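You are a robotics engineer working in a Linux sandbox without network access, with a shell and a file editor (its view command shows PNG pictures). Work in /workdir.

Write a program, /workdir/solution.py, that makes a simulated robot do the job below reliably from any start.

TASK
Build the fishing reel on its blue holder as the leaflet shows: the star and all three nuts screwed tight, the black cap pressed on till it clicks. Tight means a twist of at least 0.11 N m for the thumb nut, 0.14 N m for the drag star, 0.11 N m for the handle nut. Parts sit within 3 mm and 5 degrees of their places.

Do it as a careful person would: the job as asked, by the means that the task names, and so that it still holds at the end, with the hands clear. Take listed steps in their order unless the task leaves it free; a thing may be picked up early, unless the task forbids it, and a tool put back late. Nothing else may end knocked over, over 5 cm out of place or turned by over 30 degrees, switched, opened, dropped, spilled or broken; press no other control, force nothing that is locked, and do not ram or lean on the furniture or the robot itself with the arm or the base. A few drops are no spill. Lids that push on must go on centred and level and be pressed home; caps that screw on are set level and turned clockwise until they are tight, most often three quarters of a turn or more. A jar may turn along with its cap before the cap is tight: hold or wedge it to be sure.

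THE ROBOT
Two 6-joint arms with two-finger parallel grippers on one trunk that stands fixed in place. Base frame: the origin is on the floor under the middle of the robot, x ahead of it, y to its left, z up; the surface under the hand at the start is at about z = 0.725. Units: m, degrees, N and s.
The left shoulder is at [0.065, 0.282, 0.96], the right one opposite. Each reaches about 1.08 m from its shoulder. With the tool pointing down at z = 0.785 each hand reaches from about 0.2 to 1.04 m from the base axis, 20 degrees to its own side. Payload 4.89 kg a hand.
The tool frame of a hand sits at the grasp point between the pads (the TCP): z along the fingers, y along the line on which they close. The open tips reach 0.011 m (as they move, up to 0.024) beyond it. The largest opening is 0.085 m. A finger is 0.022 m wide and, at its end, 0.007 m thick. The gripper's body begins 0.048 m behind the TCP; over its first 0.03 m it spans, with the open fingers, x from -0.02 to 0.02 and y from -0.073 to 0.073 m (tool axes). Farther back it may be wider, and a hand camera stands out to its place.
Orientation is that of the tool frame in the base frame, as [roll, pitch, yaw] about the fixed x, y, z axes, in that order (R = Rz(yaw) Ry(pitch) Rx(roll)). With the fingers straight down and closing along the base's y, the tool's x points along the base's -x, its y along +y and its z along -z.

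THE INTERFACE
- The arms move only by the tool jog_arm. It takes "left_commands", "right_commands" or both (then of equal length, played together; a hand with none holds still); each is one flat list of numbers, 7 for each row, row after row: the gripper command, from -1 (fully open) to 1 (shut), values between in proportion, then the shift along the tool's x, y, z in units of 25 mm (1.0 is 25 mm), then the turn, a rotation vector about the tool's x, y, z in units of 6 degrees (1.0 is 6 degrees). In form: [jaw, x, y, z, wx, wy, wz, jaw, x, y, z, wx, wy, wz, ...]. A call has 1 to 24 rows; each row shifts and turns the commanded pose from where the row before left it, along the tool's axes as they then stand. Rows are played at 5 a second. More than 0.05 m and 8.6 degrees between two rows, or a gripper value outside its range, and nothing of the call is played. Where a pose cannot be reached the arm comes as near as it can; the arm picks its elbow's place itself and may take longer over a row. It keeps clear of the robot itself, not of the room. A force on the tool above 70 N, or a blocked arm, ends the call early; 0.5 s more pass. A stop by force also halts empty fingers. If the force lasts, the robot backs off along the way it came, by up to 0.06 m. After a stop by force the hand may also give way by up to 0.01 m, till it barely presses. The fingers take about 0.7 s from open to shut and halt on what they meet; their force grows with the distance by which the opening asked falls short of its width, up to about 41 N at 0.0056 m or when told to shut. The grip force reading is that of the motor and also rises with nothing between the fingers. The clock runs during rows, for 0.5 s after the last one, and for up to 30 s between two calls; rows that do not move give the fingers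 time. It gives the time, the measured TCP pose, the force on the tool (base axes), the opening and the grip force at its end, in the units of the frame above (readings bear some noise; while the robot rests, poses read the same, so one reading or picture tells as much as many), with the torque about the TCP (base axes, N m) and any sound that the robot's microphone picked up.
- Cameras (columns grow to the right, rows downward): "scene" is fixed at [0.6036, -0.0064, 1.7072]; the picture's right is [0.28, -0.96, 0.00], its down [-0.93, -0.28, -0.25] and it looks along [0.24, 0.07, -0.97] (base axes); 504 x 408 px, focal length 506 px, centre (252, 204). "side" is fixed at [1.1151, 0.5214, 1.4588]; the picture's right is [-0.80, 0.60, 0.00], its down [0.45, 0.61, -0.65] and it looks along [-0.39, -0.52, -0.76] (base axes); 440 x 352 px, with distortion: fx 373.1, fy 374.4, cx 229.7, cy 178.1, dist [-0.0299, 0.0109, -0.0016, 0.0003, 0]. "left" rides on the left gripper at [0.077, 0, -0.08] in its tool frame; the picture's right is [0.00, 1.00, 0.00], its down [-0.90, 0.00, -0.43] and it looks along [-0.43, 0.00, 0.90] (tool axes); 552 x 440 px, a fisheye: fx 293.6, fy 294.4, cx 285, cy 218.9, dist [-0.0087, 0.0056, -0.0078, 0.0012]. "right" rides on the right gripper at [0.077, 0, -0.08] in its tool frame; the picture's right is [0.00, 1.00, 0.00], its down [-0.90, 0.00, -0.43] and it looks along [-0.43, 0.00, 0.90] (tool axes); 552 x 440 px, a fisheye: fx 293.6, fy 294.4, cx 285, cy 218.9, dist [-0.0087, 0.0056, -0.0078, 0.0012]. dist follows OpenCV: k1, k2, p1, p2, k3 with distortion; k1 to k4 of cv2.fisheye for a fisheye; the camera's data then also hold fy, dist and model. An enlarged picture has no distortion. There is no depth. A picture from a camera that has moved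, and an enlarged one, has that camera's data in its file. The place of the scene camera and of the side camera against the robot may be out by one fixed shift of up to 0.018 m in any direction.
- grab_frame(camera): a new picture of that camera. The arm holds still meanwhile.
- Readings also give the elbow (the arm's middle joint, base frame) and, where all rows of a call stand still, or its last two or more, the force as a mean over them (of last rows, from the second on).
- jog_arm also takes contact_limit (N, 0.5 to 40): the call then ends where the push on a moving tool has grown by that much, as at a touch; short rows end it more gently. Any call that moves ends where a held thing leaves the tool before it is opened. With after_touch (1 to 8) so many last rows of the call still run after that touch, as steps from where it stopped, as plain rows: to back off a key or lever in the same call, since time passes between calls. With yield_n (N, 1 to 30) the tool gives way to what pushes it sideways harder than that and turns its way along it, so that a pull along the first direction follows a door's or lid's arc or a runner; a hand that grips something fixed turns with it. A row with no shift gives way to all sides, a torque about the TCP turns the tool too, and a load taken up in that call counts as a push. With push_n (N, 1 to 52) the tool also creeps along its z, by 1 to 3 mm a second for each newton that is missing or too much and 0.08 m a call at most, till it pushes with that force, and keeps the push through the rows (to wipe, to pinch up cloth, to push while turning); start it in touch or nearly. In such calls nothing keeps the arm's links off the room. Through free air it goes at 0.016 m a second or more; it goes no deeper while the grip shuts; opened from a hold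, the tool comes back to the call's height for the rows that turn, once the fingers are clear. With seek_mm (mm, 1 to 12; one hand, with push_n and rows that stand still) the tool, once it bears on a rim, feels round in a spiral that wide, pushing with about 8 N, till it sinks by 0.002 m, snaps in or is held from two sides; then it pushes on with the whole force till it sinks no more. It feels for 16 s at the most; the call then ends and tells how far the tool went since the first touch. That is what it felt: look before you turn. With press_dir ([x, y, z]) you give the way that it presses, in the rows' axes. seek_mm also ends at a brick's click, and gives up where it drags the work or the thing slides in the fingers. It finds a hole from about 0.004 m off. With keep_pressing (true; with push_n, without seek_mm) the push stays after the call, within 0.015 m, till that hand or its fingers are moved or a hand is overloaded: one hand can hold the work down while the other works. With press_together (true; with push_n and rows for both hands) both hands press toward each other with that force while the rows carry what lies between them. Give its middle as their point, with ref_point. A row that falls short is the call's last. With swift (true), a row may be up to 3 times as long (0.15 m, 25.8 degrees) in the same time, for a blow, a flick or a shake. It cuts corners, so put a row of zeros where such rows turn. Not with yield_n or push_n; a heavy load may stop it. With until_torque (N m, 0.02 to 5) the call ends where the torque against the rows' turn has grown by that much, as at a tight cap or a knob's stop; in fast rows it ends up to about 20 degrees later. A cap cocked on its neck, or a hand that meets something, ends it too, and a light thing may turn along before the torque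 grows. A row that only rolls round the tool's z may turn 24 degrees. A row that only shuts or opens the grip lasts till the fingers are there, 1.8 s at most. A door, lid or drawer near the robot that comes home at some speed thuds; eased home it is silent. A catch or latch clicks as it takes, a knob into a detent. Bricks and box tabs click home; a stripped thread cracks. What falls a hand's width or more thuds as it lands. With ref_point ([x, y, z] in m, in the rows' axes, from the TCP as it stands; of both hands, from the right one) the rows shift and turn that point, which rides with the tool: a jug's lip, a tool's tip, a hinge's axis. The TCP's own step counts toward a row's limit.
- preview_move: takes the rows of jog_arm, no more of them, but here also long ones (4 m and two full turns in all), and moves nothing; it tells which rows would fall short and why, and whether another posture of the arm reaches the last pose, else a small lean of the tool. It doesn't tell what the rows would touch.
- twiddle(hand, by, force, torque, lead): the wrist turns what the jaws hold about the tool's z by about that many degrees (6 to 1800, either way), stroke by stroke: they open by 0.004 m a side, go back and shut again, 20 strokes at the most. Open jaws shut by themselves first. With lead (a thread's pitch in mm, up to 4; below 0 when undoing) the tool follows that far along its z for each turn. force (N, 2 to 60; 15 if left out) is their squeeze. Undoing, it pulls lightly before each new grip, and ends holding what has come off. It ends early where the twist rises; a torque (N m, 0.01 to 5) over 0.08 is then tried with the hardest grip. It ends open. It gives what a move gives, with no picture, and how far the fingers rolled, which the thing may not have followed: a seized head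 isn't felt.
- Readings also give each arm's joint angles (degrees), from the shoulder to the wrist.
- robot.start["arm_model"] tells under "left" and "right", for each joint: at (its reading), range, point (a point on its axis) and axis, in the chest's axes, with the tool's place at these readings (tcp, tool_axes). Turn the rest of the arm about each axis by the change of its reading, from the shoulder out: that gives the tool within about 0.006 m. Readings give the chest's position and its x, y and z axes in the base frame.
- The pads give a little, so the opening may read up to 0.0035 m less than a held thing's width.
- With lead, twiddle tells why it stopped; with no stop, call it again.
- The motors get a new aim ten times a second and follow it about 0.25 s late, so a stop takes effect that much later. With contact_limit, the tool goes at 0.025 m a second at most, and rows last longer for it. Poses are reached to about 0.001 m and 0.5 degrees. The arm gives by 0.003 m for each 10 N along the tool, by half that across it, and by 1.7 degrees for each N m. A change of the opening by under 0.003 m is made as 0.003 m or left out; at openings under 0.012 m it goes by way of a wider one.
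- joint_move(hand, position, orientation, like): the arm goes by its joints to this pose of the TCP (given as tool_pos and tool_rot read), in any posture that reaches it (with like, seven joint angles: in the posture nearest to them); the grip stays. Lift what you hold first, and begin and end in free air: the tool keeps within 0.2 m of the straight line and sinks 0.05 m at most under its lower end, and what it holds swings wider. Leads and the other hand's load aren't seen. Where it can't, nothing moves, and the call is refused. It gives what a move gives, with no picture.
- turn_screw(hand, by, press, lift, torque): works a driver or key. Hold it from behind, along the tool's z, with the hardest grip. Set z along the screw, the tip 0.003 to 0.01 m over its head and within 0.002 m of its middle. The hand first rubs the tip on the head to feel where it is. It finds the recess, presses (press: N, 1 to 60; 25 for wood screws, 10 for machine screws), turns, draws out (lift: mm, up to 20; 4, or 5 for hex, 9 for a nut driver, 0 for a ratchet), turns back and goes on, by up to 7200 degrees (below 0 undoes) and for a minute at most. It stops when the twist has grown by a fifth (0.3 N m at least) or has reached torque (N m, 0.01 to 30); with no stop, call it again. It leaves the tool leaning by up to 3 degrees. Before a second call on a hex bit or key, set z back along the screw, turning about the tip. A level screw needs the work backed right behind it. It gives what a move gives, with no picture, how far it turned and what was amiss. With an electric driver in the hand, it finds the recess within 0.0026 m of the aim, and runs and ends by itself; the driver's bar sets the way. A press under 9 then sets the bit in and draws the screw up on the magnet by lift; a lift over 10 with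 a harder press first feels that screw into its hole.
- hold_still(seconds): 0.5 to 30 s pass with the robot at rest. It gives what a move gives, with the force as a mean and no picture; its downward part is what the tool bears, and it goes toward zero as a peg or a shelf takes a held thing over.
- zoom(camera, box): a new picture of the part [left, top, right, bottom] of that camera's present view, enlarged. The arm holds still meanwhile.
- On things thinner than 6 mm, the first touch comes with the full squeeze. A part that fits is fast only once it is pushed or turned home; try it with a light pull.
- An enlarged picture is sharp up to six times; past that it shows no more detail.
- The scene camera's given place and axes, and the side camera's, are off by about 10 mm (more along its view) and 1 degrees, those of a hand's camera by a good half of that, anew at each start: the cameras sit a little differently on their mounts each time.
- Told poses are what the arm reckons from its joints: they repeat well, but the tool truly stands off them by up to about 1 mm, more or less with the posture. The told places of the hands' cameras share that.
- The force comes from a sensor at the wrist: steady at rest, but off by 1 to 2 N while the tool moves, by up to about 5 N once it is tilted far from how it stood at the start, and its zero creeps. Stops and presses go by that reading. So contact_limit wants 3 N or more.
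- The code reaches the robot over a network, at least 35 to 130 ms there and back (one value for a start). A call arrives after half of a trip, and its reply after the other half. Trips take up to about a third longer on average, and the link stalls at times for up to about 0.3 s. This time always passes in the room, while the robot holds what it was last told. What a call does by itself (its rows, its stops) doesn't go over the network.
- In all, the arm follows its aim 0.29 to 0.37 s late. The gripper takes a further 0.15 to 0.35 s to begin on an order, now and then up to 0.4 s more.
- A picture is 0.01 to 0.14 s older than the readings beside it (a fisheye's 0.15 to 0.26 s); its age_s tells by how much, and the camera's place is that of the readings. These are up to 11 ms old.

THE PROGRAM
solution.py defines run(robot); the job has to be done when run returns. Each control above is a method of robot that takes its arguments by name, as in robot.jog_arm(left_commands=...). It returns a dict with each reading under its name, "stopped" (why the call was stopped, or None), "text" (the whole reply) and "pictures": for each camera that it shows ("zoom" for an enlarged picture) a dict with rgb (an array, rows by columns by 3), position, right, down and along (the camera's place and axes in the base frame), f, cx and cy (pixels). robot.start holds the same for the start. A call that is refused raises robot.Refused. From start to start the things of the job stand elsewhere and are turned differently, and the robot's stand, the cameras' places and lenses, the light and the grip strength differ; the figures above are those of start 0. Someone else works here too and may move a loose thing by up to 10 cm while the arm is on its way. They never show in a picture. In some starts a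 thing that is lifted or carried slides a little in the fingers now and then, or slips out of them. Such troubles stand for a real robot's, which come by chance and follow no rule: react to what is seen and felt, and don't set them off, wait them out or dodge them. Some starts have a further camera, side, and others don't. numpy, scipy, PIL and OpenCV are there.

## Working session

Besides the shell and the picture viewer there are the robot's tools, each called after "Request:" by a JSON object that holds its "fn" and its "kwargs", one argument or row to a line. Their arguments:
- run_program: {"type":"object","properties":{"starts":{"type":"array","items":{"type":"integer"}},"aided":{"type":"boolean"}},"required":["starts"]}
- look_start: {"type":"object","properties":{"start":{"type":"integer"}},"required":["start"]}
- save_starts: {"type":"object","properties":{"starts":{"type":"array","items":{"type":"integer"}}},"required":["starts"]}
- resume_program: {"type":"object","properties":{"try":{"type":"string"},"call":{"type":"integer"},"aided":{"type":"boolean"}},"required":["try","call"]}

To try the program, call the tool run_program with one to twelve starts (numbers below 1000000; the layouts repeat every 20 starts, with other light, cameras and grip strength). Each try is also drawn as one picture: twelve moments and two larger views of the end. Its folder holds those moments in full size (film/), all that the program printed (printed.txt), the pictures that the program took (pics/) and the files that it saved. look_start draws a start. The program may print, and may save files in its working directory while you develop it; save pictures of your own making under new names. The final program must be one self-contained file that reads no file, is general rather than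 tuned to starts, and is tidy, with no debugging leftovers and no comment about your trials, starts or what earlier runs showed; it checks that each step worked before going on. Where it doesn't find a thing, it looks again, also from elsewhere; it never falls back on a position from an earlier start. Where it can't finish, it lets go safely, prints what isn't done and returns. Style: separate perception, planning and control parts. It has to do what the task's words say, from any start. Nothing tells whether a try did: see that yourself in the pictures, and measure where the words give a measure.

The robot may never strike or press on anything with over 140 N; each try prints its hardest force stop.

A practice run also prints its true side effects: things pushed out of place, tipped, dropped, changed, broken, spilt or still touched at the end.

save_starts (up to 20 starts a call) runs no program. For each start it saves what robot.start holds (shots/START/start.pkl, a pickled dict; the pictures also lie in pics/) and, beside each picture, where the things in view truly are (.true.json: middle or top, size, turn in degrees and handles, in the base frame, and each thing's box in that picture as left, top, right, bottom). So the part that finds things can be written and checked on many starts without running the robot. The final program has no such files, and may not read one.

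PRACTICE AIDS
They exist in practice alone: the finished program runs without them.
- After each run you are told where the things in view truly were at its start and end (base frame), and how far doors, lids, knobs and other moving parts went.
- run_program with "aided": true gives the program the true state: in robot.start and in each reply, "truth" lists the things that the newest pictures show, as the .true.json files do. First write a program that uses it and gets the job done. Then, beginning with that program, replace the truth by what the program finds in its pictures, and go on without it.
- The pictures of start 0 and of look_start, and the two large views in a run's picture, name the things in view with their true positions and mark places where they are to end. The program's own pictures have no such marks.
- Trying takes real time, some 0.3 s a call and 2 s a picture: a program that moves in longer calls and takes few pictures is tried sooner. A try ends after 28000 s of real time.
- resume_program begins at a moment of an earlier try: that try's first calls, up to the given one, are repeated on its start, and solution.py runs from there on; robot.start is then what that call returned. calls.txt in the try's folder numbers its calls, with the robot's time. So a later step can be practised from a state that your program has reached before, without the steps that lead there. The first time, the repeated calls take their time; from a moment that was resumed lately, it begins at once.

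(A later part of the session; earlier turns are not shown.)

```bash
cd /workdir; ls; ls dev src runs
```

```text
dev
pics
runs
shots
solution.py
src
start0
tmp
dev:
__pycache__
cal1.py
ctl0.py
exp1.py
exp2.py
exp3.py
explib.py
mont.py
tri0.py

runs:
002_start0
003_start0
004_start0
005_start0
006_start0
007_start0
008_start0
008_start1
009_start18
009_start9
010_start9

src:
00_head.py
# NOTES (dev)
Leaflet order: 1 frame (already on holder) 2 spool 3 drive plate (shaft toward -y, studs at +-x) 4 ratchet (drive shaft)+pinion (centre shaft)
5 main gear 6 carbon 7 steel 8 carbon 9 steel washer 10 sleeve 11 cover 12 two thumb nuts 13 black cap (click) 14 star (screw) 15 crank 16 blue nut.
Leaflet 'from above': crank drawn along y (same dir as centre->drive shaft).
Truth lists do not include the blue nut or the holder. Board top z=0.737, table 0.725. Board offset varies in 0.05 steps, never turned.
Fixed on pegs: plate, gear, ratchet, washers, star. Others are scattered (may be on table or tilted over the board edge), or on their own peg.
```

```bash
cd /workdir; cat dev/ctl0.py; echo ------; cat dev/exp1.py; echo ------; cat dev/exp3.py
```

```text
# first-pass planning + control used for exploration
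import numpy; numpy.set_printoptions(suppress=True)
import sys,time,pickle; sys.path.insert(0,'/workdir/dev')
exec(open('/workdir/src/00_head.py').read())
MOUNT=Pose(np.array([[0,1,0],[-0.9029,0,-0.4298],[-0.4298,0,0.9029]]).T,(77,0,-80))
def tip_reach(w): return 10.6+np.sqrt(57.1**2-(w/2-5)**2)-43.06
def box_points(x,y,z,step):
    ax=[np.linspace(a,b,max(2,int(np.ceil((b-a)/step))+1)) for a,b in (x,y,z)]
    g=np.stack(np.meshgrid(*ax,indexing='ij'),-1)
    return np.concatenate([g[[0,-1]].reshape(-1,3),g[:,[0,-1]].reshape(-1,3),g[:,:,-1].reshape(-1,3)])
def hand_points(w):
    t,h=tip_reach(w),w/2
    f=[box_points((-11,11),(h,h+7.5),(t-37.5,t),2.5),box_points((-7.5,7.5),(h+7,h+14),(t-40,t-7),3),box_points((-14,14),(h,h+33),(t-55,t-38),3.5)]
    for k in np.linspace(0,1,5):
        y=(1-k)*(h+33)+k*(62+w*0.13); z=(1-k)*(t-46)+k*-68
        f.append(box_points((-20,20),(y-20,y),(z-8,z),4))
    f.append(box_points((-20,20),(max(h,7),h+14),(-55,t-42),4))
    f=np.concatenate(f)
    return np.concatenate([f,f*[1,-1,1],box_points((-20,20),(-22,22),(-70,-48),4),box_points((-20,20),(-44,44),(-105,-66),4),box_points((-54,-20),(-19,19),(-125,-78),4),box_points((-36,36),(-36,36),(-150,-100),4),box_points((60,97),(-17,17),(-112,-77),4)])
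def reach(side,T):
    s=-1 if side=='left' else 1
    z=T.R[:,2]; W=T.p-242*z-np.array([60,-420*s,960]); d=np.hypot(W[0],W[1])
    a=np.arctan2(W[1],W[0])-np.arcsin(s*134/d); u=np.array([np.cos(a),np.sin(a),0]); v=np.array([-u[1],u[0],0])
    e=unit(np.cross(z,v)); C=W-100*e
    roll=np.degrees(np.arctan2(np.cross(-e,T.R[:,0])@z,-e@T.R[:,0]))
    return 817-np.hypot(C@u,C[2]),roll
class Hand:
    def __init__(s,robot,side):
        s.robot,s.side=robot,side; s.read(robot.start); s.aim=s.pose; s.jaw=-1.0; s.t0=time.time()
    def read(s,r):
        k=s.side; s.pose=Pose(Rotation.from_euler('xyz',r[k+'_tool_rot'],degrees=True).as_matrix(),np.array(r[k+'_tool_pos'])*1e3)
        s.force=np.array(r[k+'_wrist_force']); s.torque=np.array(r[k+'_wrist_torque']); s.width=r[k+'_width']*1e3; s.last=r; return r
    def show(s,tag):
        r=s.last; extra=[l for l in r['text'].split('\n') if not l.startswith(('left','right','time','chest','stopped'))]
        print(f"{tag:14s} t={r['time']:.0f}/{time.time()-s.t0:.0f} p={s.pose.p.round(1)} d={(s.pose.p-s.aim.p).round(1)} a={angle_between(s.pose,s.aim):.1f} F={s.force} T={s.torque} w={s.width:.1f} g={r[s.side+'_finger_force']}",(r['stopped'] or '')[:110],extra or '',flush=True)
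    def path(s,*goals,step=48,ang=8.3):
        out=[];a=s.aim
        for b in goals:
            rv=Rotation.from_matrix(a.R.T@b.R).as_rotvec()
            n=max(1,int(np.ceil(max(np.linalg.norm(b.p-a.p)/step,np.degrees(np.linalg.norm(rv))/ang))))
            out+=[Pose(a.R@Rotation.from_rotvec(rv*k/n).as_matrix(),a.p+(b.p-a.p)*k/n) for k in range(1,n+1)]; a=b
        return out
    def play(s,poses,jaws=None,**opt):
        jaws=jaws or [s.jaw]*len(poses)
        for i in range(0,len(poses),24):
            rows=[];a=s.aim
            for b,j in zip(poses[i:i+24],jaws[i:i+24]):
                d=a.inverse()@b; rows+=[j,*(d.p/25),*(Rotation.from_matrix(d.R).as_rotvec(degrees=True)/6)]; a=b
            r=s.read(s.robot.jog_arm(**{s.side+'_commands':[float(v) for v in rows]},**opt)); s.jaw=j
            if r['stopped']:
                s.aim=s.pose; return r
            s.aim=a
        return r
    def go(s,*goals,step=48,**opt): return s.play(s.path(*goals,step=step),**opt)
    def travel(s,T):
        e=Rotation.from_matrix(T.R).as_euler('xyz',degrees=True)
        s.read(s.robot.joint_move(hand=s.side,position=(T.p/1e3).tolist(),orientation=e.tolist())); s.aim=T
    def grip(s,w):
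        return s.play([s.aim],[float(np.clip(1-2*w/85,-1,1))])
    def shoot(s,target,size,name):
        cam=s.pose@MOUNT; c=cam.inverse()(target); r=np.hypot(c[0],c[1]); th=np.arctan2(r,c[2]); u=np.array([285,218.9])+293.6*th*c[:2]/r
        h=max(size/2/np.linalg.norm(c)*293.6,40)
        z=s.robot.zoom(camera=s.side,box=[int(max(u[0]-h,0)),int(max(u[1]-h,0)),int(min(u[0]+h,552)),int(min(u[1]+h,440))]); p=z['pictures']['zoom']
        cv2.imwrite(name+'.png',p['rgb'][::-1,::-1,::-1]); pickle.dump(dict(pic=p,R=s.pose.R,p=s.pose.p,side=s.side,width=s.width,truth=z.get('truth')),open(name+'.pkl','wb'))
        return z
SOL={'spool':[(0,0,28,47),(0,0,8,56)],'plate':[(0,0,40,4),(0,-24,23,4),(0,-24,4.75,61),(0,-24,2.5,79)],'ratchet':[(0,0,13,7)],'pinion':[(0,0,6.5,15)],'gear':[(0,0,17,10)],
 'carbon':[(0,0,15,2)],'steel':[(0,0,15,2)],'sleeve':[(0,0,8,20)],'cover':[(0,0,40,31),(0,-24,23,31),(0,0,9,41)],'nut':[(0,0,8,13)],'cap':[(0,0,12,14)],'star':[(0,0,25,10)],
 'crank':[(0,y,7,7) for y in range(-40,41,8)]+[(0,0,9,8),(0,42,9,28),(0,-42,9,28)],'blue':[(0,0,8,18)],
 'holder':[(x,y,22,10) for x in (-42,0,42) for y in (-42,0,42)]+[(0,0,40,24),(0,0,2.5,104)]+[(s*33.4,5.9,r,z) for s in (1,-1) for r,z in ((3.7,72),(2.5,116.5))]+[(s*20,-28.6,3.4,72) for s in (1,-1)]+[(45,y,4,62) for y in range(-24,36,5)]}
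class Map:
    def __init__(s,things,margin,floor=737.0):
        s.H=np.full((1200,1400),floor,np.float32)
        cs=[]
        for k,T in things:
            for x,y,r,z in SOL[k]: c=T((x,y,z)); cs.append((c[2],c[0],c[1],r))
        for z,x,y,r in sorted(cs): cv2.circle(s.H,(int(x*16),int((y+600)*16)),int((r+margin)*16),float(z),-1,shift=4)
    def gap(s,T,pts):
        q=T(pts); return float((q[:,2]-s.H[np.rint(q[:,1]+600).astype(int),np.rint(q[:,0]).astype(int)]).min())
def grasp(site,heading,lean):
    x,y,w,tipz=site; R=tool_axes(heading,lean); sg=1 if lean>=0 else -1
    corner=np.array([11*sg,0,tip_reach(w)]); fwd=np.array([np.cos(np.radians(heading)),np.sin(np.radians(heading)),0])
    return Pose(R,np.array([x,y,tipz])-sg*fwd*(11-4.5*abs(lean)/25)-R@corner)
------
from ctl0 import *
SITES={'spool':(0,0,56,33),'plate':(0,-24,9.5,38),'ratchet':(0,0,26,-2.5),'pinion':(0,0,13,3),'gear':(0,0,34,0),'carbon':(0,0,30,-5),'steel':(0,0,30,-5),'sleeve':(0,0,16,6),
 'cover':(0,0,18,32.2),'nut':(0,0,16,3),'cap':(0,0,24,4),'star':(0,0,50,1.5),'crank':(0,0,18,1.2),'blue':(0,0,16,7)}
KEYED={'plate','cover','crank','star'}
NAME={'braid spool':'spool','drive plate':'plate','pinion':'pinion','ratchet wheel':'ratchet','main gear':'gear','carbon washer':'carbon','steel washer':'steel','spacer sleeve':'sleeve','side cover':'cover','crank handle':'crank','thumb nut':'nut','spool cap':'cap','drag star':'star'}
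# kind, x,y, seat z (above board), shaft tip z
STEPS=[('spool',0,0,24,104),('plate',0,0,72,116.5),('ratchet',0,-24,76,151),('pinion',0,0,80,104),('gear',0,-24,83,151),('carbon',0,-24,93,151),('steel',0,-24,95,151),('carbon',0,-24,97,151),('steel',0,-24,99,151),('sleeve',0,-24,101,151),('cover',0,0,76,151)]
def world(start):
    tr=start['truth']; tr=tr['things'] if isinstance(tr,dict) else tr
    L=[]
    for t in tr:
        k=NAME[t['name']]; T=placed(t['centre'][0]*1e3,t['centre'][1]*1e3,t['foot_top_z'][0]*1e3,t['yaw']+90)
        if k in('plate','cover'): T=T@placed(0,3.5,0)
        if k=='plate': T.p=np.round(T.p/5)*5; T.p[2]=747
        if k in('carbon','steel'): T.p[2]=744.6
        if k=='gear': H=placed(T.p[0]+30,T.p[1]-255,737)
        L.append([k,T])
    return L,H
def plan(k,T,goal,entry,others,leans,sides=('left','right')):
    site=SITES[k]; w=site[2]; po=hand_points(w+9); pc=hand_points(w)
    mp=Map(others+[[k,T]],2.0); mg=Map(others,2.0); best=None
    for side in sides:
      for lean in leans:
        picks=[];places=[]
        for h in range(-180,180,10):
            hp=h-T.yaw
            if k=='star': hp=round(hp/60)*60+30
            if k=='crank': hp=round((hp-90)/180)*180+90
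            G=grasp(site,hp,lean); P=T@G
            if abs(reach(side,P)[1])<150 and min(reach(side,P)[0],reach(side,P.raised(40))[0])>5:
                g=mp.gap(P,po)
                if g>0.5: picks.append((-abs(reach(side,P)[1])/300+min(reach(side,P)[0],20)/20+min(g,2),hp,G))
        for sc,hp,G in (picks if k in KEYED-{'star'} else sorted(picks,key=lambda a:-a[0])[:1]):
            for gy in ([0] if k in KEYED-{'star','crank'} else [0,180] if k=='crank' else [h-hp for h in range(-180,180,10)]):
                Q=goal@placed(yaw=gy)@G; hi=Q.raised(entry-goal.p[2]+10); m,roll=reach(side,hi)
                if m<5 or abs(roll)>150: continue
                drop=max(0,1.0-min(mg.gap(Q,po),mg.gap(Q,pc)))
                s=sc-drop/2-abs(lean)/20+min(m,20)/20-abs(roll)/300
                if best is None or s>best[0]: best=(s,side,lean,hp,gy,G,Q,drop)
    return best
PARK={'left':Pose(tool_axes(0,0),(560,400,1000)),'right':Pose(tool_axes(0,0),(560,-400,1000))}
def high(side,P,z):
    P=P.raised(z-P.p[2]); b=np.array([60,420 if side=='left' else -420,z])
    while reach(side,P)[0]<6: P=P.shifted(unit(b-P.p)*3)
    return P
def fetch(hands,k,T,goal,entry,others,leans,n,sides=('left','right')):
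    b=plan(k,T,goal,entry,others,leans,sides); _,side,lean,hp,gy,G,Q,drop=b
    print(f'== {n} {k} {side} lean {lean} pickheading {hp+T.yaw:.0f} place {hp+gy:.0f} drop {drop:.1f}')
    h=hands[side]; o=hands['left' if side=='right' else 'right']
    if np.linalg.norm(o.aim.p-PARK[o.side].p)>1: o.go(high(o.side,o.aim,max(o.aim.p[2],945)),PARK[o.side])
    P=T@G; w=SITES[k][2]; top=max(s[3] for s in SOL[k])
    h.jaw=1-2*(w+9)/85
    h.go(high(side,h.aim,max(h.aim.p[2],945)),high(side,P,945),high(side,P,P.p[2]+60)); h.go(h.aim)
    h.shoot(T((0,0,top/2)),60 if k not in('plate','cover','crank','spool') else 130,f'{n}_{k}_pre')
    h.go(P.raised(top-SITES[k][3]+8)); h.go(P,contact_limit=6); h.show('down')
    h.grip(0); h.show('grip')
    sz=50 if k not in('plate','cover','crank','spool') else 110
    h.shoot(T((0,0,top/2)),sz,f'{n}_{k}_grip')
    E=Q.raised(entry-goal.p[2]); z=max(E.p[2]+25,P.p[2]-T.p[2]+905)
    h.go(P.raised(25),step=15); h.show('lift')
    h.go(high(side,P,z),high(side,E,z),E.raised(8)); h.go(h.aim); h.show('over')
    h.shoot((h.pose@G.inverse())((0,0,top/2-6)),sz+10,f'{n}_{k}_over')
    return h,G,Q,E,drop
def leave(h,k,goal,n):
    w=SITES[k][2]; h.grip(w+9); h.show('open'); h.go(high(h.side,h.aim,max(h.aim.p[2]+50,925))); h.show('up')
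    h.shoot(goal((0,0,10)),120,f'{n}_{k}_done')
def run(robot):
    L,H=world(robot.start); hands={s:Hand(robot,s) for s in PARK}; built=[['holder',H]]
    leans=(0,8,15,25) if L[0][1].p[0]>830 else (20,25)
    for n,(k,x,y,z,tip) in enumerate(STEPS):
        it=next(i for i in L if i[0]==k); L.remove(it); goal=H@placed(x,y,z)
        h,G,Q,E,drop=fetch(hands,k,it[1],goal,737+tip,L+built,leans,n)
        end=Q.raised(drop if drop>0 else -1.5)
        for a in range(3):
            h.go(end,step=5,contact_limit=6); h.show(f'in {h.pose.p[2]-Q.p[2]:.1f}')
            if h.pose.p[2]-end.p[2]<3.5: break
            h.shoot((h.pose@G.inverse())((0,0,5)),110,f'{n}_{k}_stuck{a}')
        if h.pose.p[2]-end.p[2]>3.5: print('STUCK'); return
        leave(h,k,goal,n); built.append([k,goal])
------
from exp1 import *
import traceback
def truth_list(r):
    tr=r.get('truth') or []; return tr['things'] if isinstance(tr,dict) else tr
def topose(t):
    k=NAME[t['name']]; T=placed(t['centre'][0]*1e3,t['centre'][1]*1e3,t['foot_top_z'][0]*1e3,t['yaw']+90)
    if k in('plate','cover'): T=T@placed(0,3.5,0)
    return k,T
def tile(h,pts,name):
    c=(h.pose@MOUNT).inverse()(pts); r=np.hypot(c[:,0],c[:,1]); u=np.array([285,218.9])+293.6*(np.arctan2(r,c[:,2])/r)[:,None]*c[:,:2]
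    lo,hi=np.maximum(u.min(0),0),np.minimum(u.max(0),[552,440])
    z=h.robot.zoom(camera=h.side,box=[int(lo[0]),int(lo[1]),int(hi[0]),int(hi[1])]); p=z['pictures']['zoom']
    cv2.imwrite(name+'.png',p['rgb'][::-1,::-1,::-1]); pickle.dump(dict(pic=p,R=h.pose.R,p=h.pose.p,side=h.side,width=h.width,truth=z.get('truth')),open(name+'.pkl','wb'))
def blue_pos(start):
    im=start['pictures']['scene']['rgb'].astype(int); p=start['pictures']['scene']
    C=np.array([p['right'],p['down'],p['along']]); T=truth_list(start)
    return im,p,C
def find_blue(h,pkls,H):
    best=None
    for f in pkls:
        d=pickle.load(open(f+'.pkl','rb')); p=d['pic']; im=p['rgb'].astype(int)
        m=((im[...,2]>2.0*im[...,0]+8)&(im[...,2]>1.4*im[...,1])).astype(np.uint8); m=cv2.morphologyEx(m,cv2.MORPH_CLOSE,np.ones((5,5)))
        n,l,st,ce=cv2.connectedComponentsWithStats(m); cam=Pose(d['R'],d['p'])@MOUNT
        for i in range(1,n):
            v=cam.R@[(ce[i][0]-p['cx'])/p['f'],(ce[i][1]-p['cy'])/p['f'],1]; X=cam.p+v*(746-cam.p[2])/v[2]
            if st[i,4]>250 and np.abs(X-H.p)[:2].max()>62 and X[0]<H.p[0]+150 and (best is None or st[i,4]>best[0]): best=(st[i,4],X)
def strokes(h,goal,Q,lean,n,tag,span,torque,w,count,push):
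    c=goal.p
    for s in range(count):
        if lean==0:
            roll=reach(h.side,h.aim)[1]; 
            if s or tag.startswith('x'):
                h.grip(w+9); h.play([h.aim.swung(c,20*k) for k in range(1,span//20+1)]); h.aim=Pose(h.aim.R,[*h.aim.p[:2],h.pose.p[2]]); h.grip(0)
            sp=span if s else int((150-roll)//20*20 if w<40 else (150-roll)//60*60); sp=min(sp,span)
            rows=[h.aim.swung(c,-20*k) for k in range(1,sp//20+1)]
        else:
            if s: h.grip(w+9); h.play([h.aim.swung(c,7.5*k) for k in range(1,17)]); h.grip(0)
            sp=120 if s else 60
            rows=[h.aim.swung(c,-7.5*k).raised(0 if push else -0.8*7.5*k/360) for k in range(1,int(sp/7.5)+1)]
        opt=dict(until_torque=torque)
        if push: opt.update(push_n=push,press_dir=(h.aim.R.T@-UP).tolist())
        a=h.aim; h.play(rows,**opt)
        if push and not h.last['stopped']: h.aim=h.aim.raised(h.pose.p[2]-h.aim.p[2])
        h.show(f'{tag}{s} {sp} h={h.pose.p[2]-Q.p[2]:.1f}')
        h.shoot(goal((0,0,10)),70,f'{n}_st{s}')
        if h.last['stopped']:
            print('   turned',wrap(h.pose.yaw-a.yaw),h.last['stopped'])
            h.play([h.aim.swung(c,-2*k) for k in range(1,13)],until_torque=torque); h.show('more'); print('   turned',wrap(h.pose.yaw-a.yaw))
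            return
def run(robot):
    L,H=world(robot.start); hands={s:Hand(robot,s) for s in PARK}; built=[['holder',H]]
    var=int(round(L[0][1].yaw))%2 if False else int(sum(abs(i[1].yaw) for i in L))%2
    print('variant',var)
    names=[]
    W=max((i[1] for i in L if i[0]=='carbon'),key=lambda T:-T.p[1]).p+[0,0,2]
    for side,sg in (('left',1),('right',-1)):
        h=hands[side]; o=hands['left' if sg<0 else 'right']; o.go(PARK[o.side])
        h.go(Pose(tool_axes(0,15),H.p+[35,sg*170,263])); h.go(h.aim)
        for i,(x0,x1) in enumerate([(-180,20),(0,210)]):
            for j,(y0,y1) in enumerate([(-90,110),(90,280),(260,440)]):
                names.append(f's_{side}_{i}{j}'); tile(h,np.array([H.p+[x,sg*y,0] for x in(x0,x1) for y in(y0,y1)]),names[-1])
        lean=next(l for l in range(0,40,5) if reach(side,Pose(tool_axes(-sg*20,l),W+[0,0,130]))[0]>20)
        for i,(dl,roll,d) in enumerate([(0,0,55),(0,-96,55),(0,96,55),(0,0,125),(22,0,65)]):
            R=tool_axes(-sg*20,lean+dl)@turn(UP,roll); h.go(Pose(R,W-d*R[:,2])); h.go(h.aim); h.shoot(W,60,f'c_{side}_{i}')
        h.go(h.aim.raised(130))
        for i,hd in enumerate((-sg*20,-sg*60)):
            lean=next(l for l in range(0,40,5) if reach(side,Pose(tool_axes(hd,l),H.p+[0,0,190]))[0]>8 or l==35)
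            h.go(Pose(tool_axes(hd,lean),H.p+[0,0,190])); h.go(h.aim); h.shoot(H.p+[0,0,50],170,f'h_{side}_{i}')
    B=find_blue(h,names,H); print('blue',B)
    if B is not None: L.append(['blue',placed(B[0],B[1],737)])
    leans=(0,8,15,22,28)
    steps=STEPS+[('nut',-33.4,5.9,107,116.5),('cap',0,0,109,117),('star',0,-24,120.5,151),('crank',0,-24,131,151),('blue',0,-24,139,151),('nut',33.4,5.9,107,116.5)]
    for n,(k,x,y,z,tip) in enumerate(steps):
        goal=H@placed(x,y,z); screw=k in('nut','star','blue')
        for attempt in range(3):
            it=next((i for i in L if i[0]==k),None)
            if it is None: return
            rest=[i for i in L if i is not it]
            if k=='blue':
                h=hands['right']; h.jaw=1-2*40/85
                for hd in (-45,45,-45):
                    P=it[1]@grasp(SITES[k],hd,0); h.go(high('right',h.aim,max(h.aim.p[2],P.p[2]+25)),P.raised(max(25,h.aim.p[2]-P.p[2])),P.raised(25)); h.go(P,contact_limit=6); h.grip(0); h.show('centre'); h.grip(40)
            if plan(k,it[1],goal,737+tip,rest+built,((0,8,15) if not(screw and var and k=='nut') else (15,22)) if screw else leans) is None: print('NOPLAN',k); return
            h,G,Q,E,drop=fetch(hands,k,it[1],goal,737+tip,rest+built,((0,8,15) if not(screw and var and k=='nut') else (15,22)) if screw else leans,n)
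            tl=[t for t in truth_list(robot.zoom(camera=h.side,box=[100,50,450,400])) if NAME[t['name']]==k]
            want=h.pose@G.inverse()
            if tl:
                t=min(tl,key=lambda t:np.linalg.norm(topose(t)[1].p-want.p)); off=topose(t)[1].p-want.p
                print('   inhand',off.round(1),'tilt',t['tilt'],'yaw',round(wrap(topose(t)[1].yaw-want.yaw)),'SLIP' if np.abs(off).max()>2 or t['tilt']>2 else '')
            if abs(h.width-SITES[k][2])<4: break
            print('LOST',k); h.grip(85); h.go(PARK[h.side]); tl=[t for t in truth_list(robot.grab_frame(camera='scene')) if NAME[t['name']]==k and np.linalg.norm(topose(t)[1].p[:2]-H.p[:2])>50]
            print('   now',[(t['centre'],t['tilt'],t['foot_top_z']) for t in tl])
            if not tl: return
            t=min(tl,key=lambda t:np.linalg.norm(topose(t)[1].p-it[1].p) if len([i for i in L if i[0]==k])==1 else -min(np.linalg.norm(topose(t)[1].p-i[1].p) for i in rest if i[0]==k))
            it[1]=topose(t)[1]
            if t['tilt']>10 and t['tilt']<170 or k in('carbon','steel'): return
        L.remove(it); lean=round(np.degrees(np.arccos(-Q.R[2,2])))
        end=Q.raised(drop if drop>0 else -1.5)
        if screw:
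            h.go(end,step=4,contact_limit=5); h.show(f'in {h.pose.p[2]-Q.p[2]:.1f}')
            h.go(h.aim.raised(-3),step=1); h.show(f'push {h.pose.p[2]-Q.p[2]:.1f}')
            h.go(h.aim.raised(2),step=1);
            h.shoot(goal((0,0,10)),70,f'{n}_on')
            strokes(h,goal,Q,lean,n,k,280 if k!='star' else 240,0.15 if k!='star' else 0.18,SITES[k][2],7 if lean==0 else 14,3 if not var or k!='nut' else 0)
        elif k=='cap':
            h.go(end.raised(-3),step=4,contact_limit=5); h.show(f'in {h.pose.p[2]-Q.p[2]:.1f}')
            for f in (10,20,30,40):
                h.play([h.aim]*8,push_n=f,press_dir=(h.aim.R.T@-UP).tolist()); h.aim=h.pose; h.show(f'press{f} {h.pose.p[2]-Q.p[2]:.1f}')
                if 'click' in h.last['text']: break
        else:
            for a in range(3):
                h.go(end,step=5,contact_limit=6+3*a); h.show(f'in {h.pose.p[2]-Q.p[2]:.1f}')
                if h.pose.p[2]-end.p[2]<3.5: break
                h.shoot((h.pose@G.inverse())((0,0,5)),110,f'{n}_{k}_stuck{a}')
            if h.pose.p[2]-end.p[2]>5: print('STUCK'); return
        leave(h,k,goal,n); built.append([k,goal])
_run=run
def run(robot):
    try: _run(robot)
    except Exception: traceback.print_exc(file=sys.stdout)
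    print('\n'*3+' '*2500)
```

```bash
cd /workdir; cat solution.py; cat src/00_head.py; cat runs/010_start9/printed.txt | cut -c1-260 | head -60; nproc; free -m
```

```text
import sys; sys.path.insert(0,'/workdir/dev')
from exp3 import run
"""Builds the fishing reel on its holder, in the order of the leaflet.

Lengths are millimetres, forces newtons and angles degrees; only class Hand
and class Eye convert to the robot's units.  The file has five parts: geometry,
the shapes of the parts, perception, planning, control, and then the job.
"""
from dataclasses import dataclass, field

import cv2
import numpy as np
from scipy.spatial.transform import Rotation

# ----------------------------------------------------------------------------
# Geometry
# ----------------------------------------------------------------------------

UP = np.array([0.0, 0.0, 1.0])


class Trouble(Exception):
    """A step did not work."""


def turn(axis, degrees):
    """Rotation matrix about an axis."""
    axis = np.asarray(axis, float)
    return Rotation.from_rotvec(axis / np.linalg.norm(axis) * np.radians(degrees)).as_matrix()


def wrap(degrees, period=360.0):
    return (degrees + period / 2) % period - period / 2


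def unit(v):
    return v / np.maximum(np.linalg.norm(v, axis=-1, keepdims=True), 1e-12)


class Pose:
    """A rigid placement: the columns of R are its axes, p is its origin."""

    def __init__(self, R=None, p=(0.0, 0.0, 0.0)):
        self.R = np.eye(3) if R is None else np.array(R, float)
        self.p = np.array(p, float)

    def __matmul__(self, other):
        return Pose(self.R @ other.R, self.R @ other.p + self.p)

    def __call__(self, points):
        return np.asarray(points, float) @ self.R.T + self.p

    def inverse(self):
        return Pose(self.R.T, -self.R.T @ self.p)

    def shifted(self, by):
        return Pose(self.R, self.p + np.asarray(by, float))

    def raised(self, by):
        return self.shifted((0.0, 0.0, by))

    def swung(self, centre, degrees, axis=UP):
        """This pose turned about a line through a point."""
        R = turn(axis, degrees)
        return Pose(R @ self.R, R @ (self.p - centre) + centre)

    @property
    def yaw(self):
        return np.degrees(np.arctan2(self.R[1, 0], self.R[0, 0]))

    @property
    def tilt(self):
        return np.degrees(np.arccos(np.clip(self.R[2, 2], -1, 1)))


def placed(x=0.0, y=0.0, z=0.0, yaw=0.0):
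    return Pose(turn(UP, yaw), (x, y, z))


def tool_axes(heading, lean):
    """Fingers down and leaning by `lean` toward `heading`; the camera is on the other side."""
    return turn(UP, 180.0 + heading) @ turn((0, 1, 0), lean) @ turn((1, 0, 0), 180.0)


def angle_between(a, b):
    return np.degrees(Rotation.from_matrix(a.R.T @ b.R).magnitude())
== 11 nut right lean 0 pickheading 20 place 20 drop 0.0
down           t=236/8 p=[669.2 -15.9 763.9] d=[ 0.2 -0.9 -0.7] a=0.2 F=[ 0.1  0.1 -0.3] T=[-0.01  0.01 -0.01] w=26.8 g=0.0  
grip           t=238/20 p=[669.2 -15.9 764.2] d=[ 0.2 -0.9 -0.4] a=0.2 F=[0.  0.3 0.1] T=[-0.04 -0.03 -0.01] w=14.8 g=40.8  
lift           t=239/25 p=[668.8 -16.1 789.4] d=[-0.2 -1.1 -0.2] a=0.2 F=[ 0.   0.4 -0.6] T=[-0.06  0.01 -0.02] w=14.8 g=40.7  
over           t=242/29 p=[756.5   5.  889.1] d=[-0.1 -0.9  0. ] a=0.2 F=[-0.4 -0.1 -0.1] T=[ 0.01 -0.05 -0.01] w=14.8 g=41.0  
in 7.3         t=244/38 p=[756.2   5.8 878.9] d=[0. 0. 0.] a=0.0 F=[-1.2  0.8  0.7] T=[ 0.01 -0.08 -0.01] w=14.8 g=40.4 stopped in row 6 (right hand): the force on the tool changed by as much as was asked; the commanded pose now l 
twiddle        t=308/365 p=[756.5   6.5 876.7] d=[0. 0. 0.] a=0.0 F=[-0.2  0.2 -0.2] T=[-0.03 -0.04  0.  ] w=24.1 g=0.1  ['fingers rolled: 1050.0', 'strokes: 7']
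   rot [-179.5, 0.5, 50.0]
   height 5.138863567971612
twiddle        t=371/737 p=[756.9   5.6 874.7] d=[0. 0. 0.] a=0.0 F=[-0.3  0.3 -0.7] T=[-0.04 -0.04 -0.01] w=22.7 g=0.1  ['fingers rolled: 900.0', 'strokes: 6']
   rot [-179.2, -0.1, 49.6]
   height 3.1388635679716117
open           t=372/740 p=[756.9   5.6 874.7] d=[0. 0. 0.] a=0.0 F=[-0.5  0.3 -0.7] T=[-0.04 -0.07 -0.01] w=26.0 g=0.0  
up             t=373/741 p=[756.5   5.5 924.4] d=[-0.4 -0.1 -0.6] a=0.0 F=[-0.5  0.6 -0.4] T=[-0.1  -0.06 -0.01] w=26.0 g=0.1  
== 12 nut right lean 0 pickheading 20 place 20 drop 0.0
down           t=382/750 p=[885.2 -59.  764.8] d=[0.2 0.  0.2] a=0.2 F=[-0.5  0.1  0.3] T=[-0.01 -0.07  0.01] w=26.0 g=0.0  
grip           t=384/759 p=[885.2 -59.  764.8] d=[0.2 0.  0.2] a=0.2 F=[-0.4  0.1  0.6] T=[-0.01 -0.07  0.01] w=14.8 g=40.7  
lift           t=385/764 p=[884.9 -58.8 790.1] d=[-0.1  0.2  0.5] a=0.2 F=[ 0.   0.4 -0.7] T=[-0.04  0.   -0.01] w=14.8 g=41.1  
over           t=388/768 p=[823.3   6.  889. ] d=[-0.1  0.1 -0.1] a=0.2 F=[0.  0.3 0. ] T=[-0.04  0.    0.  ] w=14.8 g=41.2  
in 2.9         t=390/781 p=[823.8   6.2 874.5] d=[0. 0. 0.] a=0.0 F=[-0.2  0.2  0.2] T=[-0.01 -0.03  0.  ] w=14.8 g=40.7 stopped in row 6 (right hand): the force on the tool changed by as much as was asked; the commanded pose now l 
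push           t=391/789 p=[823.8   6.2 874.5] d=[0.  0.  1.5] a=0.0 F=[-0.3  0.2  2.4] T=[-0.03  0.    0.  ] w=14.8 g=40.5  
st0 2.8        t=392/802 p=[823.7   6.  874.4] d=[-0.2  0.3  1.5] a=0.2 F=[2.3 2.8 2.5] T=[-0.04 -0.03  0.01] w=14.8 g=41.2  
st0 2.6        t=394/815 p=[823.5   5.8 874.2] d=[0.  0.4 1.5] a=0.2 F=[2.3 2.8 1.7] T=[-0.05  0.04  0.01] w=14.8 g=40.6  
st0 2.4        t=395/828 p=[822.9   5.5 874. ] d=[-0.1 -0.1  1.4] a=5.0 F=[4.  4.3 2.7] T=[-0.05 -0.05  0.02] w=14.8 g=41.0  
st1 1.2        t=401/864 p=[823.7   5.3 872.8] d=[-0.2 -0.4  0.3] a=4.7 F=[2.9 3.8 0.4] T=[-0.02  0.    0.01] w=14.8 g=40.9  
st1 1.0        t=403/876 p=[823.1   4.8 872.6] d=[-0.4 -0.6  0.3] a=4.8 F=[2.4 3.8 0.5] T=[ 0.02 -0.01  0.01] w=14.8 g=40.5  
st1 0.9        t=404/889 p=[822.6   5.1 872.5] d=[-0.4 -0.5  0.3] a=4.4 F=[ 1.8  3.9 -0.3] T=[ 0.03 -0.09  0.02] w=14.8 g=40.6  
st2 1.3        t=411/913 p=[823.2   5.6 872.9] d=[-0.7 -0.1  0.8] a=4.7 F=[-3.1  1.6  0.8] T=[ 0.01 -0.06  0.01] w=14.8 g=41.1  
st2 1.2        t=412/925 p=[823.1   5.5 872.8] d=[-0.4  0.1  0.9] a=4.6 F=[ 2.8  4.1 -0.2] T=[-0.05 -0.07  0.  ] w=14.8 g=40.8  
st2 1.0        t=413/936 p=[823.    5.5 872.6] d=[ 0.  -0.1  0.8] a=4.7 F=[ 1.9  3.7 -0.2] T=[ 0.01 -0.07  0.01] w=14.8 g=40.6  
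st3 1.3        t=420/960 p=[823.4   5.5 872.9] d=[-0.5 -0.2  1.2] a=4.5 F=[-0.8 -0.9 -0.3] T=[ 0.04 -0.08  0.01] w=14.8 g=40.8  
st3 1.2        t=422/970 p=[823.1   5.4 872.8] d=[-0.4 -0.   1.3] a=4.7 F=[ 0.2  0.6 -0.2] T=[-0.05  0.01  0.02] w=14.8 g=40.7  
st3 1.0        t=423/983 p=[822.7   5.4 872.6] d=[-0.3 -0.2  1.2] a=4.5 F=[ 1.7  3.2 -0.1] T=[-0.02 -0.09  0.03] w=14.8 g=41.0  
st4 1.2        t=430/1012 p=[823.9   5.  872.8] d=[ 0.  -0.7  1.5] a=4.6 F=[-0.5  0.  -0.1] T=[-0.05 -0.04  0.01] w=14.8 g=40.3  
st4 1.3        t=431/1023 p=[823.1   4.8 872.9] d=[-0.4 -0.6  1.8] a=4.5 F=[-1.   0.   0.1] T=[-0.05  0.    0.01] w=14.8 g=40.5  
st4 0.9        t=432/1036 p=[822.3   5.2 872.5] d=[-0.7 -0.4  1.5] a=4.7 F=[-0.7  1.   0.1] T=[-0.04 -0.01  0.01] w=14.8 g=40.8  
st5 0.9        t=438/1064 p=[823.5   5.4 872.5] d=[-0.4 -0.3  1.6] a=4.7 F=[-0.6 -0.7 -0.1] T=[ 0.03 -0.07  0.01] w=14.8 g=41.0  
st5 0.9        t=440/1076 p=[823.2   5.1 872.5] d=[-0.3 -0.3  1.8] a=4.6 F=[-0.5  0.2 -0.1] T=[-0.07 -0.03 -0.01] w=14.8 g=40.9  
st5 0.8        t=441/1085 p=[822.7   5.3 872.4] d=[-0.3 -0.3  1.8] a=4.7 F=[-0.2  0.6  0. ] T=[-0.03 -0.02  0.02] w=14.8 g=40.7  
st6 1.1        t=448/1107 p=[823.8   5.2 872.7] d=[-0.1 -0.5  2.2] a=4.6 F=[-0.6 -1.5 -0.1] T=[-0.02  0.02  0.01] w=14.8 g=41.1  
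st6 1.0        t=449/1120 p=[823.    4.6 872.6] d=[-0.5 -0.8  2.3] a=4.5 F=[-1.6 -0.5  0. ] T=[-0.03 -0.05  0.02] w=14.8 g=40.2  
st6 0.9        t=450/1131 p=[822.3   5.5 872.5] d=[-0.7 -0.1  2.3] a=4.6 F=[-0.8  1.  -0.2] T=[-0.03 -0.01  0.01] w=14.8 g=40.5  
st7 1.5        t=457/1154 p=[823.7   5.5 873.1] d=[-0.2 -0.2  3. ] a=4.8 F=[-0.4 -0.6  0. ] T=[-0.04 -0.05  0.01] w=14.8 g=40.4  
st7 1.5        t=458/1163 p=[823.2   5.1 873.1] d=[-0.3 -0.3  3.2] a=4.5 F=[-1.   0.1 -0.2] T=[-0.09  0.05  0.  ] w=14.8 g=40.8  
st7 1.3        t=459/1176 p=[822.7   5.2 872.9] d=[-0.3 -0.4  3.1] a=4.6 F=[-0.5  0.4 -0.1] T=[-0.03  0.01 -0.01] w=14.8 g=40.7  
open           t=466/1201 p=[823.3   6.3 872.8] d=[-0.5  0.1  3. ] a=4.4 F=[0.  0.  0.5] T=[-0.01  0.    0.  ] w=24.8 g=0.1  
up             t=467/1202 p=[823.8   6.3 927.9] d=[0.  0.1 2.9] a=4.4 F=[-0.2  0.1 -0.5] T=[-0.01 -0.03  0.  ] w=24.8 g=0.0  
2
               total        used        free      shared  buff/cache   available
Mem:            3984         239        3807          13         119        3745
Swap:              0           0           0
```

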